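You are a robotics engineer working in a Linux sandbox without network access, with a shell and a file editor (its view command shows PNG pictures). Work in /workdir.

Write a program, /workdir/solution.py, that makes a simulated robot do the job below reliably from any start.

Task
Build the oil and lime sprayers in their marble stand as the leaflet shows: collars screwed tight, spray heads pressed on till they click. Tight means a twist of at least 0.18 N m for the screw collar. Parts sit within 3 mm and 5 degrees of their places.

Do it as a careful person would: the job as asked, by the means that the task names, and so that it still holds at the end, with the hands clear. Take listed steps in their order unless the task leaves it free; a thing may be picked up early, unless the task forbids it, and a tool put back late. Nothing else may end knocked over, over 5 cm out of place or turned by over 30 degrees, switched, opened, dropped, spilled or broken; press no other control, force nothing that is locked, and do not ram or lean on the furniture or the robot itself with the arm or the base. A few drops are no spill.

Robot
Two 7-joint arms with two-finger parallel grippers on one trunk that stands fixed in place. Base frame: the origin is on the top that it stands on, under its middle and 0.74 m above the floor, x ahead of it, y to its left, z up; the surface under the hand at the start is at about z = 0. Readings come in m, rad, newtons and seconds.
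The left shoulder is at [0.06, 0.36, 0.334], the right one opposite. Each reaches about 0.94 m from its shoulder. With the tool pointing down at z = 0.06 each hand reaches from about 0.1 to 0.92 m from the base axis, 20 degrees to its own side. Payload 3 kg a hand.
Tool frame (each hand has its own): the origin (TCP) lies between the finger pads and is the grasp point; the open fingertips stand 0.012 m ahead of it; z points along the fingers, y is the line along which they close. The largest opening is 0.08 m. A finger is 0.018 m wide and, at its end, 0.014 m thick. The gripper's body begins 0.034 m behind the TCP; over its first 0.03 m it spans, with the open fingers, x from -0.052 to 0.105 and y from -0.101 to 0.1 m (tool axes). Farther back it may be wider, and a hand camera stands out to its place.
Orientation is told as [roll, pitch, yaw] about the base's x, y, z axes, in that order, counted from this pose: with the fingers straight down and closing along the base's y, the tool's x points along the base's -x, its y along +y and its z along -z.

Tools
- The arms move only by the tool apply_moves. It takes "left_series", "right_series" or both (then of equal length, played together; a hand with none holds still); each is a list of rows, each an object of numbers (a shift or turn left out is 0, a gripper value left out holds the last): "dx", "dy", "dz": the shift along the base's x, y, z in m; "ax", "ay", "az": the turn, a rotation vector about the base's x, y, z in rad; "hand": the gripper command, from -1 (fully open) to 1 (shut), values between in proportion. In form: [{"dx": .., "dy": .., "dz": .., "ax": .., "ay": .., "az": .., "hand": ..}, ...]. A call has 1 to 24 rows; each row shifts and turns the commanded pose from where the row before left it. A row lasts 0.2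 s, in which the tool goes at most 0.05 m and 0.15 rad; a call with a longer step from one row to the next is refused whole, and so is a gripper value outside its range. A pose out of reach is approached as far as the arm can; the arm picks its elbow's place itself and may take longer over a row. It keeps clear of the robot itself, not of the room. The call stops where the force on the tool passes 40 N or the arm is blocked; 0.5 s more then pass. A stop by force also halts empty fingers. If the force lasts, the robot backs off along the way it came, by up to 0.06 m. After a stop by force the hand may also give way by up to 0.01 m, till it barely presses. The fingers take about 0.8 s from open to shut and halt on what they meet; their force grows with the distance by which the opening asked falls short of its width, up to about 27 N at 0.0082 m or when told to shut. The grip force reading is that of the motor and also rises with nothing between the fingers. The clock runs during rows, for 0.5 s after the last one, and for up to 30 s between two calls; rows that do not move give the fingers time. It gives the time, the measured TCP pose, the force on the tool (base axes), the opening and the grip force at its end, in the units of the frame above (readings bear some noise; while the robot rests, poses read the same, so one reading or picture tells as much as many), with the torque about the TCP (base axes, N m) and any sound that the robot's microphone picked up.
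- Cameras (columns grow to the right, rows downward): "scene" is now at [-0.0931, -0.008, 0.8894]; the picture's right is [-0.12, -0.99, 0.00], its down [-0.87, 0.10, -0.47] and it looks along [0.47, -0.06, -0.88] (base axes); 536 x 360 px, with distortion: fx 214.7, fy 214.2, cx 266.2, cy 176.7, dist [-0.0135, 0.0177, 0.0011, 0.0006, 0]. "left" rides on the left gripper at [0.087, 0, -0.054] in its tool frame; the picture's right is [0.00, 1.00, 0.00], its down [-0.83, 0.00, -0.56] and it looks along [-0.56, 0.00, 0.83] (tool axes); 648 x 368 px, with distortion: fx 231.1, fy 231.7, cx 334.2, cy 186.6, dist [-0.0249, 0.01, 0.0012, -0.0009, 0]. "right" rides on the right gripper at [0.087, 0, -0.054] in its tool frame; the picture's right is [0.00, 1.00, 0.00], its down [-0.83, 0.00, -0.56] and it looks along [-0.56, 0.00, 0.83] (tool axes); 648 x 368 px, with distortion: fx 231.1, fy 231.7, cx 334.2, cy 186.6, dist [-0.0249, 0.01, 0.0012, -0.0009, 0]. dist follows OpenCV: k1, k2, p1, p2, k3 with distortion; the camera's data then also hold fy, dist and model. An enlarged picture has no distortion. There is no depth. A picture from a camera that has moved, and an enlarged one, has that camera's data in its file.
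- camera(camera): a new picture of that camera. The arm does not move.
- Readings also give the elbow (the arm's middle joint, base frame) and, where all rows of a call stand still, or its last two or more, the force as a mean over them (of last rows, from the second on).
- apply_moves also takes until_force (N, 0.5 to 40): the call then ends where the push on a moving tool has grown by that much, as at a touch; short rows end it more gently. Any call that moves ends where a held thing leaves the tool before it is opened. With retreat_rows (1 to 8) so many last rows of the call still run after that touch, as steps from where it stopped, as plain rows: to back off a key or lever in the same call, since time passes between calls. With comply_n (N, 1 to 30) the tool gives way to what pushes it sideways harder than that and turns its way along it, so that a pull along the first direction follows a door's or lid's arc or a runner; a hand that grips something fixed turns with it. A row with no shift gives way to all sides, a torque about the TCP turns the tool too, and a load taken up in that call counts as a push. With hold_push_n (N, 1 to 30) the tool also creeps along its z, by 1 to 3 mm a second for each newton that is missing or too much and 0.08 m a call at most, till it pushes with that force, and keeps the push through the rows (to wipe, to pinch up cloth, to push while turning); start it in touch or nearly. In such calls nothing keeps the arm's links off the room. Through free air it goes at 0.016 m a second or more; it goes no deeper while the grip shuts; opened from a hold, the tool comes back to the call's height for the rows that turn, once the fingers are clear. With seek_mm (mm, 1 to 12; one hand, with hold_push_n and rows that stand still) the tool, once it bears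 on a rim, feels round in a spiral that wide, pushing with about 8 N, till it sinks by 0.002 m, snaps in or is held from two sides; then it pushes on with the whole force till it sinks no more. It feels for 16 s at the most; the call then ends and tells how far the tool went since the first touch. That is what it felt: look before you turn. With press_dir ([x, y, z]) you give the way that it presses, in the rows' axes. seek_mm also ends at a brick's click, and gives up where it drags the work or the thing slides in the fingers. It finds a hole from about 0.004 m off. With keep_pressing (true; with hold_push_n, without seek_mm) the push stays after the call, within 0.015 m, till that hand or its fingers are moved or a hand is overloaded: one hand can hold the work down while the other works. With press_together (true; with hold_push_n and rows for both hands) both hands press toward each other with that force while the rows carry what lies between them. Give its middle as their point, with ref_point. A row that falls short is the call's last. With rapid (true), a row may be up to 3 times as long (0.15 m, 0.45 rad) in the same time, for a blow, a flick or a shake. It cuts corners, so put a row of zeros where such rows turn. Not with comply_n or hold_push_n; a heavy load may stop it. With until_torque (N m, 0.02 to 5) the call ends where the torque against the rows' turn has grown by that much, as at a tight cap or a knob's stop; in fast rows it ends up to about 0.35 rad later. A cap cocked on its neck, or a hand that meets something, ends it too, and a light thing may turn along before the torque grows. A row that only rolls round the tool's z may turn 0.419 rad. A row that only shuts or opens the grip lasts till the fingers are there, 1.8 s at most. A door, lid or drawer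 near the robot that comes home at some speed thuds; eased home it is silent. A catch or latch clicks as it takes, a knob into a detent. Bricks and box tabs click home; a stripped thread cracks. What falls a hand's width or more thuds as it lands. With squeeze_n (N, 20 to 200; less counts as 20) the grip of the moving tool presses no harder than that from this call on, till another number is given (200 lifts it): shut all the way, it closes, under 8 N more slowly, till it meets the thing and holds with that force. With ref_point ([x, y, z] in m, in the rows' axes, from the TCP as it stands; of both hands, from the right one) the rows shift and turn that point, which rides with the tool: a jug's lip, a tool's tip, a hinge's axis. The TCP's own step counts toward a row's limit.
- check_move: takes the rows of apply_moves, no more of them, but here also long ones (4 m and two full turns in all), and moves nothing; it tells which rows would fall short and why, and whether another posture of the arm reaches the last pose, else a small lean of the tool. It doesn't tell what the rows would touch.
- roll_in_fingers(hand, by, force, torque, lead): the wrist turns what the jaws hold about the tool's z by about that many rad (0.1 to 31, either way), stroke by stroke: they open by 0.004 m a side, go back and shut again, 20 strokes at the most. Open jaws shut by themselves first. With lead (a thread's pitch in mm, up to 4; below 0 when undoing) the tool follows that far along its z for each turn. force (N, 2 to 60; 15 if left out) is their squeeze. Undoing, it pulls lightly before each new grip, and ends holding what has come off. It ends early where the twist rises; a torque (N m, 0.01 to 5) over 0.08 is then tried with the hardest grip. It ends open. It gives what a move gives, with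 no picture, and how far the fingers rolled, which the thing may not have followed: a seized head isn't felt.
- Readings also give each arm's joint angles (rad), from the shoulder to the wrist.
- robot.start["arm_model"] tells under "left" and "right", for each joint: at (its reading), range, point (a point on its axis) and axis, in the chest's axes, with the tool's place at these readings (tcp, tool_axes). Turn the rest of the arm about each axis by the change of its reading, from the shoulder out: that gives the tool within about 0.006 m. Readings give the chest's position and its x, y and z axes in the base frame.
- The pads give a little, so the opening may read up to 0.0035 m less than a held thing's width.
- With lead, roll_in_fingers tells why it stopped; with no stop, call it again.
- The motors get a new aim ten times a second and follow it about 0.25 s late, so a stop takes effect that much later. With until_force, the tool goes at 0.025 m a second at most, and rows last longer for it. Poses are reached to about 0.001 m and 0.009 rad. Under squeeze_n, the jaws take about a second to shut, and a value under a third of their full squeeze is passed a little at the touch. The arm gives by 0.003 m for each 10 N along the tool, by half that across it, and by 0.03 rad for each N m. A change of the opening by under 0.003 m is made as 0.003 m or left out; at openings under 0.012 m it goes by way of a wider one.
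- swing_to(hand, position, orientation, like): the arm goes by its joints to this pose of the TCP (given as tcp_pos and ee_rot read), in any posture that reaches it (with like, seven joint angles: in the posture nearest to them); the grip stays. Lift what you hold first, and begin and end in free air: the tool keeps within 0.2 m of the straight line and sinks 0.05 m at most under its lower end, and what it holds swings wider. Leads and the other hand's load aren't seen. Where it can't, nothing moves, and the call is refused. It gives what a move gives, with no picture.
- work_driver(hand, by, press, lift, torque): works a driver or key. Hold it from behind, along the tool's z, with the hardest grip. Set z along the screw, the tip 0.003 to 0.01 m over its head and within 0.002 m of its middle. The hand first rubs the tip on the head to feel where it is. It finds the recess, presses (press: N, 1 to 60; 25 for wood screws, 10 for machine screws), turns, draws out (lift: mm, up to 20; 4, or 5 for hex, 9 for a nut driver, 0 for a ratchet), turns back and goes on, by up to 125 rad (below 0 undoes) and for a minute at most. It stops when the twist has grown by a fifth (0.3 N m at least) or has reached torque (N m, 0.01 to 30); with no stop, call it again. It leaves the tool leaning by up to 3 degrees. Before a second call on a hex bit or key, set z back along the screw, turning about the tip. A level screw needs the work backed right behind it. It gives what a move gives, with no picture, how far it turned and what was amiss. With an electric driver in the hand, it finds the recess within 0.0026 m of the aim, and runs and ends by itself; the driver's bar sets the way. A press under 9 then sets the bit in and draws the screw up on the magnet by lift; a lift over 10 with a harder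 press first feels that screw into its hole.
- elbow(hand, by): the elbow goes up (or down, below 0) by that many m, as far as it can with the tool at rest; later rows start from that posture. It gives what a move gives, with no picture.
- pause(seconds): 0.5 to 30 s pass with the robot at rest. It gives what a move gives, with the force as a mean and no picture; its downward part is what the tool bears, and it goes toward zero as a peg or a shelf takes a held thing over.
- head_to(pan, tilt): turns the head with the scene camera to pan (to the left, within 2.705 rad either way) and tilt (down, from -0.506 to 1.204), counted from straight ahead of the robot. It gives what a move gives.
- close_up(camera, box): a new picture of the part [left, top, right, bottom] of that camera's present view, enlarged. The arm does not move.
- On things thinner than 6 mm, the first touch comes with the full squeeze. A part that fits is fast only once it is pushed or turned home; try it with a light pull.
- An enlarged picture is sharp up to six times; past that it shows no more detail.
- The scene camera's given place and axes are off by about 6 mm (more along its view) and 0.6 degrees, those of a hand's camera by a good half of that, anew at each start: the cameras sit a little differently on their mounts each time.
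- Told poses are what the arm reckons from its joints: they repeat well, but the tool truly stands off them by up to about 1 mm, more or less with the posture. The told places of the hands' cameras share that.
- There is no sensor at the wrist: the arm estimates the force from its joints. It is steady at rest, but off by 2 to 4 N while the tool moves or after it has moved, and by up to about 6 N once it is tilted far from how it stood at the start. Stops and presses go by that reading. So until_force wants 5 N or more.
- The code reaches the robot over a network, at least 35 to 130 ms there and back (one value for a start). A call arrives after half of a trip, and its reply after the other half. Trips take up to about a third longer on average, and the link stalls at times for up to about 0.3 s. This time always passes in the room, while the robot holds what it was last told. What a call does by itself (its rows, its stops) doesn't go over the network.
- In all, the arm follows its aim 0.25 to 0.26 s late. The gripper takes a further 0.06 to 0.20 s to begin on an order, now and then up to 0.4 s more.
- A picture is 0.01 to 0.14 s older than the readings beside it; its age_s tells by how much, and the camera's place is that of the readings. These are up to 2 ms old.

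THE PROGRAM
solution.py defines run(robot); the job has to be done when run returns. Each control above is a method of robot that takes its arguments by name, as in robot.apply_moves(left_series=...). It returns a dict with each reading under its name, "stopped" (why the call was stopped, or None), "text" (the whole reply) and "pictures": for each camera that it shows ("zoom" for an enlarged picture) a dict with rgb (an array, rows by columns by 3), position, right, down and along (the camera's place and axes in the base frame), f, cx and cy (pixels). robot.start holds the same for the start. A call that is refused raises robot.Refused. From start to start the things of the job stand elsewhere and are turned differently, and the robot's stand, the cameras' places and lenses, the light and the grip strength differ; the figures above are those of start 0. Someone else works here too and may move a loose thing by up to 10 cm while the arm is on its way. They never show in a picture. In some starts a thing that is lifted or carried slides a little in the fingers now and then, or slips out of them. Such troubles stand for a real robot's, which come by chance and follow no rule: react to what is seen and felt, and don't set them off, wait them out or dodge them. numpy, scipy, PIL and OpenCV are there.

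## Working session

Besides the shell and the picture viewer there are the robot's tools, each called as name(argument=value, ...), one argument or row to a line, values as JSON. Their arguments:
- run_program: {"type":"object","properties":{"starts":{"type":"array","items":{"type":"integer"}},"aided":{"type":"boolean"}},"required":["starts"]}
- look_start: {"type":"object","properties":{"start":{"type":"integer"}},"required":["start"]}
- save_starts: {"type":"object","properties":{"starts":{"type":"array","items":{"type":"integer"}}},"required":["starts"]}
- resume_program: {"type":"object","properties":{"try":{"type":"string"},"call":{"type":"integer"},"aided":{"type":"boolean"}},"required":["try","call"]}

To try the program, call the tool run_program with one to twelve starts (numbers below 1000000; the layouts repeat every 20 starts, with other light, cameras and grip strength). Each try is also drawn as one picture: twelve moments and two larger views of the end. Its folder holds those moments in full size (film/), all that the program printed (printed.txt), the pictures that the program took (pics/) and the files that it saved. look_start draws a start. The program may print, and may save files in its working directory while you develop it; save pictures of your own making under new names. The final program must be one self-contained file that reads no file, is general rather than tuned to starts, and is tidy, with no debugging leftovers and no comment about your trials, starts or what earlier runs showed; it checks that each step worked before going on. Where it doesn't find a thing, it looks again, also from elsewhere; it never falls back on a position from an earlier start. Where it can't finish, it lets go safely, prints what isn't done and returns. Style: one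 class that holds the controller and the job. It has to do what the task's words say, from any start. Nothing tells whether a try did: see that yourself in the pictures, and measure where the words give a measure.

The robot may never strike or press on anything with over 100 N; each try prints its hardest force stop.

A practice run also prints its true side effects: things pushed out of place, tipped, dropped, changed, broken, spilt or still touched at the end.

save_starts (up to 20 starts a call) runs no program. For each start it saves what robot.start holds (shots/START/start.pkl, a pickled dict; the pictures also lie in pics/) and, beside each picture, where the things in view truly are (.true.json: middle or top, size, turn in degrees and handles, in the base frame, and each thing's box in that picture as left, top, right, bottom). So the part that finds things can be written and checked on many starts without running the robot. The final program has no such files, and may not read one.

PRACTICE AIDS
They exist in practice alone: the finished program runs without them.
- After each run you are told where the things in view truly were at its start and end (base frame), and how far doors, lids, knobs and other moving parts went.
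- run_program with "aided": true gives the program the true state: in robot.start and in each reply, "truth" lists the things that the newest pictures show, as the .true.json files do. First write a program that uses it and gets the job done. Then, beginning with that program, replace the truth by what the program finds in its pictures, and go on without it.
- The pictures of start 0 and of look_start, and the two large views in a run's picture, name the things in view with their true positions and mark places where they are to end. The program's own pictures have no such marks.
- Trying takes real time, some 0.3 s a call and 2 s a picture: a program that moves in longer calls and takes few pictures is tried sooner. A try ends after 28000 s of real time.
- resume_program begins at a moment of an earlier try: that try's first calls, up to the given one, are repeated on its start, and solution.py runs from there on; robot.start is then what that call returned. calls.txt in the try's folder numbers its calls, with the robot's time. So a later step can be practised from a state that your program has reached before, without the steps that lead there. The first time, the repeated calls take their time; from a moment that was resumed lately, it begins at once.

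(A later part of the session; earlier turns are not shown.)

View /workdir/my/m.png

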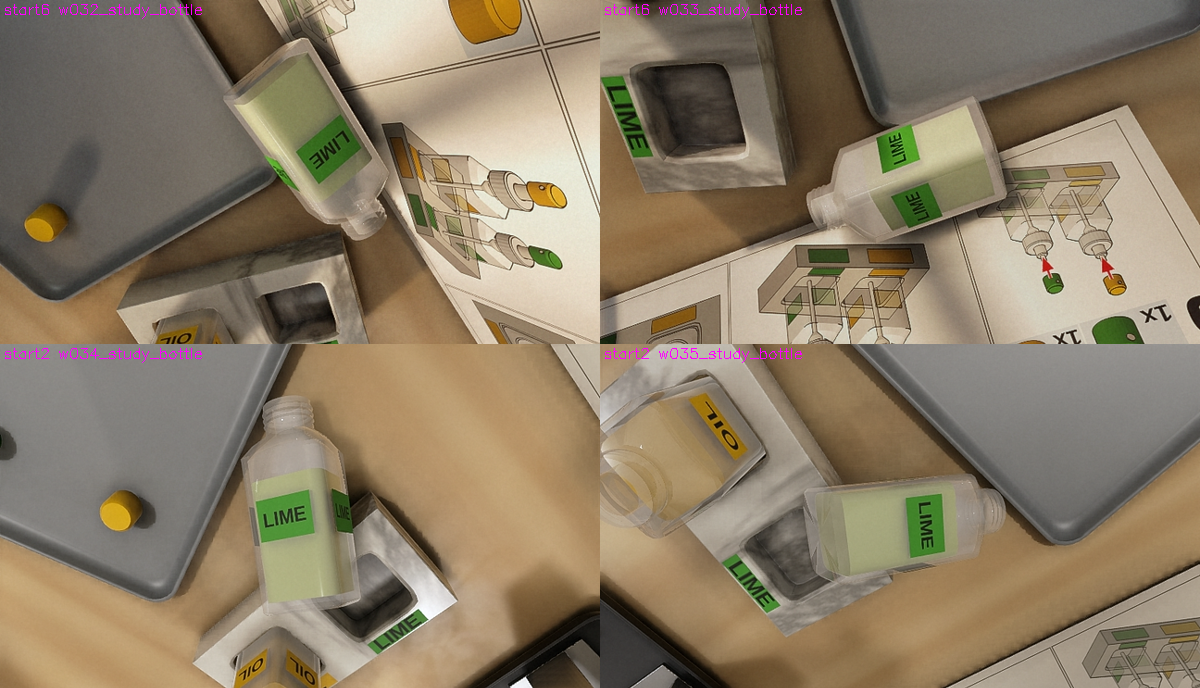

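```bash
cd /workdir && cp final_v1.py solution.py && cat build.py && wc -l job.py vis.py mot.py dev.py dev_f.py final_v1.py
```

```text
"""python3 build.py job.py [dev.py] -> solution.py (one class; dev file appended as is)"""
import re,sys
vis=open('vis.py').read(); head,body=vis.split('class Vision:\n')
body=body[body.index('    # ------'):]
consts='';bodies=[]
for f in ('mot.py',sys.argv[1]):
    s=open(f).read(); consts+=s.split('#>>CONST\n')[1].split('#>>CLASS\n')[0]
    bodies.append(s.split('#>>CLASS\n')[1].split(':\n',1)[1])
job=open(sys.argv[1]).read(); doc=job[:job.index('from mot')]
init,rest=bodies[1].split('    # ------',1) ; rest='    # ------'+rest
i=head.index('\n\ndef turn')
out=doc+head[:i]+'\n'+consts+head[i:]+'class Sprayers:\n'+init+body+'\n'+bodies[0]+'\n'+rest
if len(sys.argv)>2: out+='\n\n'+open(sys.argv[2]).read()
open('solution.py','w').write(out); compile(out,'solution.py','exec'); print(len(out.split('\n')),'lines')
   723 job.py
   423 vis.py
   172 mot.py
    73 dev.py
    97 dev_f.py
  1176 final_v1.py
  2664 total
ctx3: dims fixed, leaflet/arm base shapes, gap/has_room, nozzle_turn added to vis.py (+-1deg). job.py = full job; dev.py = logging wrapper (python3 build.py job.py dev.py); final: python3 build.py job.py
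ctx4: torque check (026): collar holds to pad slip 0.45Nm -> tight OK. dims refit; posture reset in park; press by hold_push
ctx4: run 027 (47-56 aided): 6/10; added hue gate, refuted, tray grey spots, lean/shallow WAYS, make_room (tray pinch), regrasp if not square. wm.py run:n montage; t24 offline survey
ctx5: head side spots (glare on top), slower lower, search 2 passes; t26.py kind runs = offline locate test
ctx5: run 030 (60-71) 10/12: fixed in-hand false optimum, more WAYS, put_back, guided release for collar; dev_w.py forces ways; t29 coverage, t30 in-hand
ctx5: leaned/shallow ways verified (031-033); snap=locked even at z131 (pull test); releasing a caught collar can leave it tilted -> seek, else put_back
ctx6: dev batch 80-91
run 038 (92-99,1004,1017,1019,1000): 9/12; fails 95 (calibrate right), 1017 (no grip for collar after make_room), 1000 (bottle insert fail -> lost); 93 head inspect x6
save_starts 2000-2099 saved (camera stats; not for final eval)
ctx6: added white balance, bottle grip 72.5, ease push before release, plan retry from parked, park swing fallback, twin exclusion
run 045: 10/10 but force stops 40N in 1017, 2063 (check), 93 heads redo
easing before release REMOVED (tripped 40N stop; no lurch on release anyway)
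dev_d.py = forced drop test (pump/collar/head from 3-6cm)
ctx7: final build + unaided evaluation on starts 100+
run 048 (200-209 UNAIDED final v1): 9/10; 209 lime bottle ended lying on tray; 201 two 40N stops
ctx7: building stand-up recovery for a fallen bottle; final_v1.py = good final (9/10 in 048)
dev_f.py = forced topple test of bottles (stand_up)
```

```bash
cd /workdir && cat vis.py
```

```text
import contextlib
import functools
import itertools
from operator import itemgetter

import cv2
import numpy as np
from scipy.optimize import least_squares
from scipy.spatial.transform import Rotation

MM = 0.001
AROUND = ((1, 0), (0, 1), (-1, 0), (0, -1))
ROOM_TONE = np.array([1.13, 1.0, 0.81])  # each camera's colours are balanced to give the room this mean colour

# Shapes in mm, in each thing's own frame (origin under its middle, z up, front towards -y).
# solids: upright prisms (x, y, half length, half width, corner radius, foot, top, visible edges:
#         t = top rim, f = foot rim, s = sides); rims: level outlines (x, y, half length, half
#         width, corner radius, height); labels: (middle, half side, half side, colour);
# walls: the prisms to keep clear of, where they are not the solids; grain: the size of its details.
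SHAPES = {
    'stand': dict(
        solids=[(0, 0, 78, 40, 0.3, 0, 30, 'tfs')],
        labels=[((x, -32.9, 30), (20, 0, 0), (0, 5.2, 0), c) for x, c in ((-37, 'yellow'), (37, 'green'))],
        grain=3, period=360),
    'bottle': dict(
        solids=[(0, 0, 22, 22, 7, 1, 78, 'fs'), (0, 0, 17, 17, 9, 78, 86, ''), (0, 0, 12.2, 12.2, 12.2, 86, 104, 't')],
        rims=[(0, 0, 7.4, 7.4, 7.4, 104)],
        labels=[((22.3 * x, 22.3 * y, 46), (14 * y, 14 * x, 0), (0, 0, 9.8), 'own') for x, y in AROUND],
        grain=2.5, period=90),
    'pump': dict(
        solids=[(0, 0, 2.85, 2.85, 2.85, 112, 121.3, 'ts'), (0, 0, 6.6, 6.6, 6.6, 96, 111, 'ts'),
                (0, 0, 12.4, 12.4, 12.4, 93.8, 96, 'tf'), (0, 0, 6.75, 6.75, 6.75, 70, 93.8, 's'),
                (0, 0, 2.25, 2.25, 2.25, 0, 64, 's')],
        grain=1.2, period=0),
    'collar': dict(
        solids=[(0, 0, 16.6, 16.6, 16.6, 0.4, 15, 'tfs')],
        rims=[(0, 0, 7.1, 7.1, 7.1, 16.1)],
        grain=2, period=0),
    'head': dict(
        solids=[(0, 0, 9.5, 9.5, 9.5, -0.2, 16, 'fs'), (0, 0, 8.1, 8.1, 8.1, 16, 18, 't')],
        spots=[((0, 0, 18), 'own'),
               *(((9.6 * np.cos(a), 9.6 * np.sin(a), 9), 'own') for a in np.arange(8) * np.pi / 4)],
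        grain=2, period=0),
    'holder': dict(
        solids=[(0, 0, 73.5, 16, 0.5, 100, 102.3, 't'), (0, 0, 73.5, 30.5, 0.5, 0, 2, 't'),
                (-71, 0, 1, 15, 0.5, 2, 100, 's'), (71, 0, 1, 15, 0.5, 2, 100, 's')],
        grain=3, period=180),
    'tray': dict(
        solids=[(0, 0, 90, 100, 15, 0, 4, '')],
        rims=[(0, 0, 90, 100, 15, 13)],
        spots=[((84 * x + 60 * k * y, 94 * y + 60 * k * x, 10), 'grey') for x, y in AROUND for k in (-1, 1)],
        walls=[(86 * x, 96 * y, 4 + 86 * abs(y), 4 + 96 * abs(x), 4, 0, 13) for x, y in AROUND],
        grain=4, period=180),
    'leaflet': dict(
        solids=[(0, 7.65 * k, 209, 96.5 - 7.65 * k, 1, 0, 26.5 * k, '') for k in range(1, 11)],
        labels=[((0, -20, 133), (210, 0, 0), (0, 76.5, 132), None)],
        walls=[(0, 7.65 * k, 210, 96.5 - 7.65 * k, 1, 0, 26.5 * k + 26.5) for k in range(10)],
        grain=7, period=360),
    'arm base': dict(
        solids=[(0, 0, 75, 75, 75, 0, 330, 't')],
        grain=7, period=0),
}


def turn(angle, lean=0.0):
    """Rotation about the vertical, of something that may lean about its y."""
    return Rotation.from_euler('yz', [lean, angle]).as_matrix()


def wrap(angle, period=2 * np.pi):
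    return (angle + period / 2) % period - period / 2


class Vision:
    def __init__(self):
        self.shapes = {kind: self.build_shape(spec) for kind, spec in SHAPES.items()}
        self.mounts = {camera: np.zeros(6) for camera in ('left', 'right', 'scene')}

    # ---------------------------------------------------------------- shapes

    @staticmethod
    def loop(x, y, a, b, r, z):
        """Corners of a closed, level, rounded rectangle."""
        angle = (np.arange(4)[:, None] + np.linspace(0, 1, 17)) * np.pi / 2
        centre = np.array([[1, 1], [-1, 1], [-1, -1], [1, -1]])[:, None] * [a - r, b - r] + [x, y]
        flat = (centre + r * np.stack([np.cos(angle), np.sin(angle)], -1)).reshape(-1, 2)
        return np.c_[flat, np.full(len(flat), z)] * MM

    @staticmethod
    def trace(corners, spacing):
        """Evenly spaced points and tangents along a closed line."""
        closed = np.vstack([corners, corners[:1]])
        run = np.r_[0, np.cumsum(np.linalg.norm(np.diff(closed, axis=0), axis=1) + 1e-12)]
        count = int(max(16, run[-1] / spacing))
        where = (np.arange(count) + 0.5) * run[-1] / count
        at = lambda s: np.stack([np.interp(s, run, closed[:, k]) for k in range(3)], 1)
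        tangent = at(where + 1e-4) - at(where - 1e-4)
        return at(where), tangent / np.linalg.norm(tangent, axis=1, keepdims=True)

    @staticmethod
    def faces(solids):
        """The prisms as half spaces: normals and, for each prism, offsets."""
        angle = np.arange(16) * np.pi / 8
        c, s = np.cos(angle), np.sin(angle)
        normals = np.vstack([np.c_[c, s, 0 * c], [[0, 0, 1], [0, 0, -1]]])
        offsets = [np.r_[x * c + y * s + (a - r) * abs(c) + (b - r) * abs(s) + 0.98 * r, top, -foot]
                   for x, y, a, b, r, foot, top, *_ in solids]
        return normals, np.array(offsets) * MM

    def build_shape(self, spec):
        spacing = 0.7 * spec['grain'] * MM
        lines = [self.trace(self.loop(*rim), spacing) for rim in spec.get('rims', [])]
        sides = []
        for *ring, foot, top, edges in spec['solids']:
            lines += [self.trace(self.loop(*ring, z), spacing) for z, e in ((top, 't'), (foot, 'f')) if e in edges]
            if 's' in edges:
                sides.append((self.loop(*ring, 0), np.arange(foot * MM + spacing / 2, top * MM, spacing)))
        spots = [(np.array(p) * MM, colour) for p, colour in spec.get('spots', [])]
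        for middle, u, v, colour in spec.get('labels', []):
            frame = np.array([[1, 1], [-1, 1], [-1, -1], [1, -1]]) @ np.array([u, v])
            lines.append(self.trace((middle + frame) * MM, spacing / 1.5))
            spots += [((middle + k * np.array(u)) * MM, colour) for k in (-0.8, 0.8) if colour]
        points = np.vstack([p for p, _ in lines])
        return dict(points=points, tangents=np.vstack([t for _, t in lines]), sides=sides, spots=spots,
                    walls=np.array([wall[:7] for wall in spec.get('walls', spec['solids'])]) * MM,
                    faces=self.faces(spec['solids']), grain=spec['grain'] * MM,
                    period=np.radians(spec['period']), waist=points.mean(0) * [0, 0, 1])

    @staticmethod
    def thing(kind, position, yaw=0.0, colour=None):
        return dict(kind=kind, colour=colour, p=np.array(position, float), R=turn(yaw), match=0.0, on=None,
                    clicked=False, refuted=[])

    @staticmethod
    def heading(thing):
        return np.arctan2(thing['R'][1, 0], thing['R'][0, 0])

    @staticmethod
    def is_upright(thing):
        return thing['R'][2, 2] > np.cos(0.2)

    def hidden(self, points, eye, things):
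        """Which of the points the things hide from the eye."""
        covered = np.zeros(len(points), bool)
        for thing in things:
            normals, offsets = thing.get('faces') or self.shapes[thing['kind']]['faces']
            start = (points - thing['p']) @ thing['R'] @ normals.T
            rate = (eye - thing['p']) @ thing['R'] @ normals.T - start
            rate[np.abs(rate) < 1e-12] = 1e-12
            t = (offsets[:, None] - 0.2 * MM - start) / rate
            enter = np.where(rate < 0, t, 0).max(2)
            leave = np.where(rate > 0, t, 1).min(2)
            covered |= (enter < leave).any(0)
        return covered

    def gap(self, posts, things):
        """The least level gap between the things and upright round posts (x, y, radius, foot, top)."""
        least = 1.0
        for thing in things:
            walls = self.shapes[thing['kind']]['walls']
            local = ((posts[:, :2] - thing['p'][:2]) @ turn(self.heading(thing))[:2, :2])[:, None]
            out = np.abs(local - walls[:, :2]) - walls[:, 2:4] + walls[:, 4:5]
            gaps = np.linalg.norm(np.maximum(out, 0), axis=2) + np.minimum(out.max(2), 0) - walls[:, 4] - posts[:, 2:3]
            level = (posts[:, 3:4] < thing['p'][2] + walls[:, 6]) & (posts[:, 4:5] > thing['p'][2] + walls[:, 5])
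            least = min(least, gaps[level].min(initial=1.0))
        return least

    def has_room(self, thing, others):
        """Whether the thing can stand there without lying inside another."""
        posts = []
        for x, y, a, b, _, foot, top, _ in SHAPES[thing['kind']]['solids']:
            for end in (-1, 1):
                middle = thing['p'] + thing['R'] @ [x + end * max(0, a - b), y, (foot + top) / 2] * MM
                posts.append([*middle[:2], min(a, b) * MM, middle[2], middle[2]])
        return self.gap(np.array(posts), others) > -0.008

    # ---------------------------------------------------------------- pictures

    @staticmethod
    def balance(picture):
        """The gains that take the colour cast out of a camera, from a picture of the room."""
        mean = picture['rgb'].mean((0, 1))
        return ROOM_TONE * mean[1] / mean

    def make_view(self, camera, picture, blockers=()):
        rgb = (picture['rgb'] * self.gains[camera]).astype(np.float32)
        smooth = cv2.GaussianBlur(rgb, (0, 0), 0.9)
        level = cv2.GaussianBlur(rgb.mean(2), (0, 0), 4)[..., None] + 25
        r, g, b = cv2.split(smooth)
        rich, pure = (g - b) / (r + 10), (g - b) / np.maximum(r - b, 1)
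        return dict(camera=camera, rgb=rgb, blockers=list(blockers), fields={},
                    position=np.array(picture['position']), f=picture['f'],
                    axes=np.c_[picture['right'], picture['down'], picture['along']],
                    centre=np.array([picture['cx'], picture['cy']]), size=np.array(rgb.shape[1::-1]),
                    gx=cv2.Sobel(smooth, -1, 1, 0, scale=1 / 8) / level,
                    gy=cv2.Sobel(smooth, -1, 0, 1, scale=1 / 8) / level,
                    yellow=np.minimum((rich - 0.29) / 0.13, (pure - 0.5) / 0.08) * (r > g),
                    grey=(0.4 - (r - b) / (r + 25)) / 0.12,
                    green=((g - np.maximum(r, b)) / (g + 10) - 0.12) / 0.12)

    def eye(self, view, mount=None):
        """Place and axes of a view's camera, corrected for how it sits on its mount."""
        mount = self.mounts[view['camera']] if mount is None else mount
        return (view['position'] + view['axes'] @ mount[:3],
                view['axes'] @ Rotation.from_rotvec(mount[3:]).as_matrix())

    def project(self, view, points, mount=None):
        place, axes = self.eye(view, mount)
        local = (points - place) @ axes
        return view['centre'] + view['f'] * local[..., :2] / np.maximum(local[..., 2:], 0.01)

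    @staticmethod
    def inside(view, pixels, margin=3):
        return ((pixels > margin) & (pixels < view['size'] - 1 - margin)).all(-1)

    @staticmethod
    def pick(image, pixels):
        """Image values at an (n, m, 2) array of pixels."""
        return cv2.remap(image, pixels.astype(np.float32), None, cv2.INTER_LINEAR)

    def outline(self, view, thing, others=(), thin=1):
        """The thing's edge points that the view can see, their pixels and their normals."""
        shape, eye = self.shapes[thing['kind']], self.eye(view)[0]
        own_eye = (eye - thing['p']) @ thing['R']
        points, tangents = [shape['points']], [shape['tangents']]
        for ring, heights in shape['sides']:
            rays = (ring[:, :2] - own_eye[:2]) @ [1, 1j]
            angles = np.angle(rays / rays.mean())
            if np.ptp(angles) < 2.5:
                for k in (angles.argmin(), angles.argmax()):
                    points.append(ring[k] + heights[:, None] * [0, 0, 1])
                    tangents.append(np.tile([0.0, 0.0, 1.0], (len(heights), 1)))
        points, tangents = (np.vstack(x)[::thin] @ thing['R'].T for x in (points, tangents))
        points = points + thing['p']
        seen = ~self.hidden(points, eye, [thing, *others])
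        points, tangents = points[seen], tangents[seen]
        pixels = self.project(view, points)
        along = self.project(view, points + tangents * 1e-4) - pixels
        return points, pixels, along[:, ::-1] * [1, -1] / (np.linalg.norm(along, axis=1, keepdims=True) + 1e-12)

    def scale(self, view, point):
        """Pixels to a metre at that point."""
        place, axes = self.eye(view)
        return view['f'] / max((point - place) @ axes[:, 2], 0.03)

    def edge_offsets(self, view, pixels, normals, reach):
        """Signed distance from each pixel to the likeliest edge along its normal, and its clarity."""
        steps = np.arange(-np.ceil(reach) - 1, np.ceil(reach) + 1.1, 0.5)
        line = pixels[:, None] + steps[:, None] * normals[:, None]
        gx, gy = self.pick(view['gx'], line), self.pick(view['gy'], line)
        nx, ny = normals[:, 0, None, None], normals[:, 1, None, None]
        across = np.linalg.norm(gx * nx + gy * ny, axis=2)
        aside = np.linalg.norm(gx * ny - gy * nx, axis=2)
        left, mid, right = across[:, :-2], across[:, 1:-1], across[:, 2:]
        clarity = np.clip(mid ** 2 - (2 * aside[:, 1:-1]) ** 2, 0, None) / (mid ** 2 + 0.015 ** 2)
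        clarity *= (mid >= left) & (mid > right)
        best = (clarity * mid ** 0.5 * np.exp(-(steps[1:-1] / reach) ** 2)).argmax(1)
        a, b, c, clarity = (x[np.arange(len(best)), best] for x in (left, mid, right, clarity))
        return steps[1:-1][best] + np.clip(0.25 * (a - c) / (a - 2 * b + c - 1e-9), -0.25, 0.25), clarity

    def fit(self, thing, views, spread, others=(), frame=None, mount_spread=None, reaches=(1.2, 0.8, 0.5, 0.3)):
        """Move a thing till its outline lies on the pictures' edges.

        spread tells how far it may be off in x, y, z and about these axes (of frame, if given);
        with mount_spread the camera's mount is fitted as well. The result's match is the share
        of its outline that the pictures confirm.
        """
        shape, camera = self.shapes[thing['kind']], views[0]['camera']
        frame = np.eye(3) if frame is None else frame
        spread = np.r_[spread, np.zeros(6) if mount_spread is None else mount_spread]
        free, mount = spread > 0, self.mounts[camera].copy()
        pivot = thing['p'] + thing['R'] @ shape['waist']

        def unpack(x):
            step = np.zeros(12)
            step[free] = x * spread[free]
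            spin = Rotation.from_rotvec(frame @ step[3:6]).as_matrix()
            moved = dict(thing, p=pivot + spin @ (thing['p'] - pivot) + frame @ step[:3], R=spin @ thing['R'])
            return moved, mount + step[6:]

        def pair_up(moved, reach):
            pairs = []
            for view in views:
                points, pixels, normals = self.outline(view, moved, [*others, *view['blockers']])
                keep = self.inside(view, pixels)
                if keep.any():
                    scale = self.scale(view, pivot)
                    offset, clarity = self.edge_offsets(view, pixels[keep], normals[keep], max(1.5, reach * scale))
                    pairs.append(dict(view=view, own=(points[keep] - moved['p']) @ moved['R'], normal=normals[keep],
                                      goal=pixels[keep] + offset[:, None] * normals[keep], clarity=clarity,
                                      miss=offset, slack=max(0.7, 0.4 * reach * scale)))
            return pairs

        def misses(x, pairs):
            moved, seat = unpack(x)
            rows = []
            for pair in pairs:
                pixels = self.project(pair['view'], pair['own'] @ moved['R'].T + moved['p'],
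                                      seat if pair['view']['camera'] == camera else None)
                miss = ((pixels - pair['goal']) * pair['normal']).sum(1) / pair['slack']
                rows.append(0.5 * np.sign(miss) * np.sqrt(np.log1p(miss ** 2) * pair['clarity']))
            return np.concatenate([*rows, x])

        x = np.zeros(free.sum())
        moved = thing
        for reach in reaches:
            pairs = pair_up(moved, reach * shape['grain'])
            if pairs and free.any():
                x = least_squares(misses, x, args=(pairs,), method='lm', xtol=1e-3, ftol=1e-4, diff_step=None).x
                moved, self.mounts[camera] = unpack(x)
        pairs = pair_up(moved, 0.3 * shape['grain'])
        hits = [p['clarity'] * np.exp(-0.5 * (p['miss'] / (1.5 * p['slack'])) ** 2) for p in pairs]
        hits = np.concatenate([[], *hits])
        return dict(moved, match=hits.sum() / max(len(hits), 0.25 * len(shape['points']) * len(views)))

    def field(self, view, blur):
        """Direction and clarity of the edges round each pixel, as a doubled angle."""
        blur = max(0.5, round(blur * 2) / 2)
        if blur not in view['fields']:
            gx, gy = view['gx'], view['gy']
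            xx, yy, xy = (cv2.GaussianBlur((a * b).sum(2), (0, 0), blur) for a, b in ((gx, gx), (gy, gy), (gx, gy)))
            view['fields'][blur] = np.dstack([xx - yy, 2 * xy]) / (xx + yy + 0.02 ** 2 / blur)[..., None]
        return view['fields'][blur]

    def agreement(self, view, field, points, normals, shifts):
        """How well an outline runs along the picture's edges, for each shift of it."""
        doubled = np.c_[normals[:, 0] ** 2 - normals[:, 1] ** 2, 2 * normals[:, 0] * normals[:, 1]]
        return (self.pick(field, self.project(view, points + shifts[:, None])) * doubled).sum((1, 2)) / len(points)

    def refine(self, thing, view, ranges, spread, others, frame=None):
        """Fit a thing after trying every small shift of it within the ranges in x, y and z (of frame, if given)."""
        shape, frame = self.shapes[thing['kind']], np.eye(3) if frame is None else frame
        step = shape['grain'] / 4
        cells = [np.arange(np.ceil(low / step), high / step + 0.5) * step for low, high in ranges]
        shifts = np.stack(np.meshgrid(*cells), -1).reshape(-1, 3)
        thin = max(1, len(shape['points']) // 150)
        points, _, normals = self.outline(view, thing, [*others, *view['blockers']], thin)
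        if not len(points):
            return dict(thing, match=0.0)
        field = self.field(view, step * self.scale(view, thing['p']) / 2)
        scores = np.concatenate([self.agreement(view, field, points, normals, shifts[k:k + 4000] @ frame.T)
                                 for k in range(0, len(shifts), 4000)])
        scores -= 0.002 * ((shifts / np.maximum(spread[:3], MM / 10)) ** 2).sum(1)
        moved = dict(thing, p=thing['p'] + frame @ shifts[scores.argmax()])
        return self.fit(moved, [view], spread, others, frame, reaches=(0.5, 0.3))

    def tint(self, view, thing, shifts, others):
        """How well the thing's coloured spots show their colour, for each shift of the thing."""
        spots = self.shapes[thing['kind']]['spots']
        if not spots:
            return np.ones(len(shifts))
        points = np.array([p for p, _ in spots]) @ thing['R'].T + thing['p']
        covered = self.hidden(points, self.eye(view)[0], [thing, *others])
        values = [self.pick(view[thing['colour'] if colour == 'own' else colour],
                            self.project(view, point + shifts)[:, None])[:, 0]
                  for point, (_, colour), hid in zip(points, spots, covered) if not hid]
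        if not values:
            return np.ones(len(shifts))
        values = np.sort(np.clip(values, 0, 1), axis=0)
        return values[-2:].mean(0) if thing['kind'] == 'bottle' else values.mean(0)

    def candidates(self, view, guess, span, swing=np.pi, others=(), count=4):
        """The likeliest places within span (x, y) and swing of a guess, on its level."""
        shape = self.shapes[guess['kind']]
        grain, eye = shape['grain'], self.eye(view)[0]
        swing = min(swing, shape['period'] / 2) if self.is_upright(guess) else swing
        radius = np.linalg.norm((shape['points'] - shape['waist']) @ guess['R'][:2].T, axis=1).max()
        half = int(np.ceil(swing * radius / (1.6 * grain)))
        spins = [turn(a) for a in np.linspace(-swing, swing, 2 * half + 1)]
        blocks = np.ceil(2 * np.asarray(span) / (0.16 * np.linalg.norm(eye - guess['p']))).astype(int)
        size = np.asarray(span) / blocks
        cells = [np.arange(-np.ceil(s / grain), np.ceil(s / grain) + 1) * grain for s in size]
        shifts = np.stack(np.meshgrid(*cells, [0.0]), -1).reshape(-1, 3)
        thin, waist = max(1, len(shape['points']) // 70), guess['R'] @ shape['waist']
        is_wide = np.max(span) > 0.03
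        screens = [] if is_wide else [*others, *view['blockers']]
        found = []
        for index in np.ndindex(*blocks):
            middle = guess['p'] + np.r_[(2 * np.array(index) + 1 - blocks) * size, 0]
            usable = shifts[self.inside(view, self.project(view, middle + shifts + waist))]
            for twin in (other for other in others if other['kind'] == guess['kind']):
                usable = usable[np.linalg.norm(middle + usable - twin['p'], axis=1) > radius]
            if not len(usable):
                continue
            field = self.field(view, 0.5 * grain * self.scale(view, middle))
            for spin in spins:
                trial = dict(guess, p=middle + waist - spin @ waist, R=spin @ guess['R'])
                tint = self.tint(view, trial, usable, screens)
                tried, tint = usable[tint > 0.4], tint[tint > 0.4]
                if not len(tried):
                    continue
                points, _, normals = self.outline(view, trial, screens, thin)
                if not len(points):
                    continue
                for stride, keep in ((5, max(20, len(tried) // 12)), (1, 3)):
                    score = self.agreement(view, field, points[::stride], normals[::stride], tried) * tint
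                    best = np.argsort(-score)[:keep]
                    tried, tint, score = tried[best], tint[best], score[best]
                found += [dict(trial, p=trial['p'] + shift, match=s) for shift, s in zip(tried, score)]
        chosen = []
        for trial in sorted(found, key=lambda t: -t['match']):
            if len(chosen) == count:
                break
            if any(np.linalg.norm(trial['p'] - t['p']) < 2.5 * grain for t in chosen):
                continue
            points = shape['points'][::thin] @ trial['R'].T + trial['p']
            if not is_wide or (self.has_room(trial, others) and self.hidden(points, eye, others).mean() < 0.8):
                chosen.append(trial)
        return chosen

    def nozzle_turn(self, view, head):
        """By how much the head's pale nozzle stands turned from where it is thought to be, if seen."""
        angles = np.radians(np.arange(-180, 180.0))
        outward = np.c_[np.sin(angles), -np.cos(angles), 0 * angles] @ head['R'].T
        rings = np.array([head['p'] + 0.0098 * outward + head['R'][:, 2] * z * MM for z in (11.5, 12.5, 13.5, 7, 8)])
        eye, pixels = self.eye(view)[0], self.project(view, rings)
        towards = (eye - head['p'])[:2] / np.linalg.norm((eye - head['p'])[:2])
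        seen = (outward[:, :2] @ towards > 0.4) & self.inside(view, pixels).all(0)
        blue = np.log(self.pick(view['rgb'], pixels)[..., 2] + 8)
        paler = (blue[:3].mean(0) - blue[3:].mean(0)) * seen
        spot = paler > max(0.35, paler.max() / 2)
        spot &= np.abs(wrap(angles - angles[paler.argmax()])) < 0.5
        return np.angle(np.exp(1j * angles[spot]).sum()) if spot.sum() >= 10 else None
```

```bash
cd /workdir && cat mot.py
```

```text
from vis import *
#>>CONST
SIDES = {'left': 1, 'right': -1}
PLAIN_POSTURE = [-0.19, -0.4, 0.0, 2.0, 0.0, 1.54, -0.19]
ROW_KEYS = ('dx', 'dy', 'dz', 'ax', 'ay', 'az')

# The gripper's body, camera and wrist as round posts, in mm from the TCP: x, y, radius, foot, top.
HAND = ([(0, y, 24, 34, 60) for y in range(-80, 81, 20)] + [(0, y, 33, 60, 100) for y in range(-72, 73, 24)]
        + [(30, 0, 24, 42, 100), (-90, -8, 18, 47, 90), (-90, 8, 18, 47, 90), (-55, 0, 15, 70, 100),
           (0, 0, 50, 100, 125), (0, 0, 85, 125, 200)])
#>>CLASS
class Motion(Vision):
    # ---------------------------------------------------------------- moving

    def act(self, control, **arguments):
        """Give the robot an order, keep its readings and let a held part ride with the hand."""
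        reply = getattr(self.robot, control)(**arguments)
        self.now.update(reply)
        if self.held:
            hand, part = self.working, self.held['part']
            part.update(p=self.tcp(hand) + self.attitude(hand) @ self.held['p'], R=self.attitude(hand) @ self.held['R'])
            part['clicked'] |= 'heard: snap' in reply['text']
        return reply

    def tcp(self, hand):
        return np.array(self.now[hand + '_tcp_pos'])

    def attitude(self, hand):
        """The hand's axes: those of the base when it points down with its camera towards the robot."""
        return Rotation.from_euler('xyz', self.now[hand + '_ee_rot']).as_matrix()

    def opening(self, hand):
        return self.now[hand + '_gripper_width']

    @staticmethod
    def from_shoulder(hand, point):
        """Level distance and bearing of a point from the arm's shoulder."""
        ray = complex(point[0] - 0.06, point[1] - 0.36 * SIDES[hand])
        return abs(ray), np.angle(ray)

    def yaw(self, hand):
        """The hand's yaw, counted on through whole turns as the wrist is wound."""
        rough = self.from_shoulder(hand, self.tcp(hand))[1] + SIDES[hand] * self.now[hand + '_joint angles'][6]
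        return rough + wrap(self.now[hand + '_ee_rot'][2] - rough)

    def winding(self, hand, point, yaw):
        """That yaw counted so that the wrist stays in range, and how far the wrist is from mid range."""
        middle = self.from_shoulder(hand, point)[1] - SIDES[hand] * np.pi / 4
        return middle + wrap(yaw - middle), abs(wrap(yaw - middle))

    @staticmethod
    def row(*values):
        return dict(zip(ROW_KEYS, map(float, values)))

    def play(self, hand, rows, **options):
        """Run any number of rows; the reply is that of the last call made."""
        for first in range(0, len(rows), 24):
            reply = self.act('apply_moves', **{hand + '_series': rows[first:first + 24]}, **options)
            if reply['stopped']:
                break
        return reply

    def move(self, hand, point, yaw=None, width=None, step=0.04):
        """Go straight to a point and yaw, leaning as is set; tells whether the hand got there."""
        start, first_yaw = self.tcp(hand), self.yaw(hand)
        shift, spin = np.asarray(point) - start, 0.0 if yaw is None else yaw - first_yaw
        first_lean = Rotation.from_matrix(turn(-first_yaw) @ self.attitude(hand)).as_rotvec()
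        tip = [0, self.lean, 0] - first_lean
        count = int(np.ceil(max(np.linalg.norm(shift) / step, (abs(spin) + np.linalg.norm(tip)) / 0.135, 1)))
        pace = np.ones(count) if count <= 2 else np.r_[0.3, 0.7, np.ones(count - 2), 0.7, 0.3]
        done = np.r_[0, np.cumsum(pace) / pace.sum()]
        poses = [Rotation.from_rotvec([0, 0, first_yaw + spin * t]) * Rotation.from_rotvec(first_lean + tip * t)
                 for t in done]
        rows = [self.row(*shift * (done[k + 1] - done[k]), *(poses[k + 1] * poses[k].inv()).as_rotvec())
                for k in range(len(pace))]
        if width is not None:
            rows[0]['hand'] = 1 - width / 0.04
        reply = self.play(hand, rows + [{}])
        return (not reply['stopped'] and np.linalg.norm(self.tcp(hand) - point) < 0.004
                and abs(self.yaw(hand) - first_yaw - spin) < 0.05)

    def settle(self, hand, point, yaw):
        """Go to a pose and trim away what the arm misses it by."""
        for _ in range(4):
            arrived = self.move(hand, point, yaw, step=0.02)
            miss = np.linalg.norm((self.tcp(hand) - point)[:2])
            if not arrived or (miss < 0.0004 and abs(self.yaw(hand) - yaw) < 0.01):
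                break
        return arrived

    def rise(self, hand, height, step=0.04):
        point = self.tcp(hand)
        return point[2] >= height - 0.003 or self.move(hand, [*point[:2], height], step=step)

    def lower(self, hand, drop, force):
        """Go slowly down by that much, or till the hand meets that force."""
        count = max(1, int(np.ceil(drop / 0.0025)))
        return self.play(hand, [self.row(0, 0, -drop / count)] * count, until_force=force)

    def jaws(self, hand, width):
        self.play(hand, [{'hand': 1 - width / 0.04}])

    def elbow_out(self, hand):
        """How far turning the hand has wrung the upper arm from its plain posture."""
        return abs(self.now[hand + '_joint angles'][2])

    def park(self, hand):
        """Take the hand up and aside, and give the arm its plain posture."""
        side = SIDES[hand]
        place = [0.48, 0.44 * side, 0.52]
        self.rise(hand, 0.34 if self.tcp(hand)[0] > 0.42 else 0.25)
        if not self.move(hand, place, 0.0) or self.elbow_out(hand) > 0.1:
            with contextlib.suppress(self.robot.Refused):
                self.act('swing_to', hand=hand, position=place, orientation=[0, self.lean, 0], like=PLAIN_POSTURE)

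    def use(self, hand):
        """Give the work area to this hand, or with None to neither."""
        if self.working not in (None, hand):
            self.lean = 0.0
            self.park(self.working)
        self.working = hand

    def reaches(self, hand, point, yaw, lean=0.0):
        """Whether the arm can go over a point and come down to it."""
        above = np.r_[point[:2], max(0.22, point[2])]
        rows = [self.row(*(above - self.tcp(hand)), 0, 0, yaw - self.yaw(hand)),
                self.row(0, 0, 0, *turn(yaw)[:, 1] * (lean - self.now[hand + '_ee_rot'][1])),
                self.row(*(point - above))]
        return 'fall short' not in self.robot.check_move(**{hand + '_series': rows})['text']

    def clearance(self, point, axes, opening, things):
        """The level gap that a hand with these axes keeps from the things on its way down to a point."""
        fingers = [(x, side * (opening / 2 / MM + out), *post) for side in (-1, 1)
                   for x, out, *post in ((-3, 7.5, 7.5, -12, 12), (3, 7.5, 7.5, -12, 12), (0, 16, 13, 12, 34))]
        discs = np.array([(x, y, z, radius) for x, y, radius, foot, top in HAND + fingers
                          for z in range(foot, top + 1, 12)]) * MM
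        places = point + discs[:, :3] @ axes.T
        lowest = places[:, 2] - discs[:, 3] * np.linalg.norm(axes[2, :2]) - 0.001
        if lowest.min() < 0.004:
            return -1.0
        return self.gap(np.c_[places[:, :2], discs[:, 3], lowest, np.ones(len(discs))], things)

    def may_lean(self, hand, point, yaw, lean, things, margin=0.001):
        """Whether a wide open hand that leans far has room on its way down to a point, and its wrist too."""
        axes, inward = turn(yaw, lean), -turn(self.from_shoulder(hand, point)[1])[:, 0]
        aside = inward - axes[:, 2] * (inward @ axes[:, 2])
        wrist = point + 0.207 * axes[:, 2] + 0.088 * aside / np.linalg.norm(aside)
        return (wrist[2] > 0.08 and self.gap(np.array([[*wrist[:2], 0.07, wrist[2] - 0.07, 1]]), things) > margin
                and self.clearance(point, axes, 0.07, things) > margin)

    def hand_shape(self, hand):
        """The fingers as a thing that hides others."""
        inner = self.opening(hand) / 2 / MM
        solids = [(0, side * (inner + out), 11, half, 1, foot, top)
                  for side in (-1, 1) for out, half, foot, top in ((7, 9, -13.5, 8), (16, 14, 8, 45))]
        return dict(kind='hand', p=self.tcp(hand), R=self.attitude(hand), faces=self.faces(solids))

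    def look(self, camera, point, radius):
        """An enlarged picture of what lies within that radius of a point."""
        first = self.robot.start['pictures'][camera]
        place, axes = np.array(first['position']), np.c_[first['right'], first['down'], first['along']]
        if camera in SIDES:
            first_attitude = Rotation.from_euler('xyz', self.robot.start[camera + '_ee_rot']).as_matrix()
            spin = self.attitude(camera) @ first_attitude.T
            place, axes = self.tcp(camera) + spin @ (place - self.robot.start[camera + '_tcp_pos']), spin @ axes
        local = (np.asarray(point) - place) @ axes
        full, scale = np.array(first['rgb'].shape[1::-1]) / 2, first['f'] / max(local[2], 0.01)
        half = full * np.clip(scale * radius / full[1], 1 / 6, 1)
        middle = np.clip([first['cx'], first['cy']] + scale * local[:2], half, 2 * full - half)
        box = [int(round(v)) for v in (*(middle - half), *(middle + half))]
        picture = self.act('close_up', camera=camera, box=box)['pictures']['zoom']
        return self.make_view(camera, picture, [self.hand_shape(camera)] if camera in SIDES else [])
```

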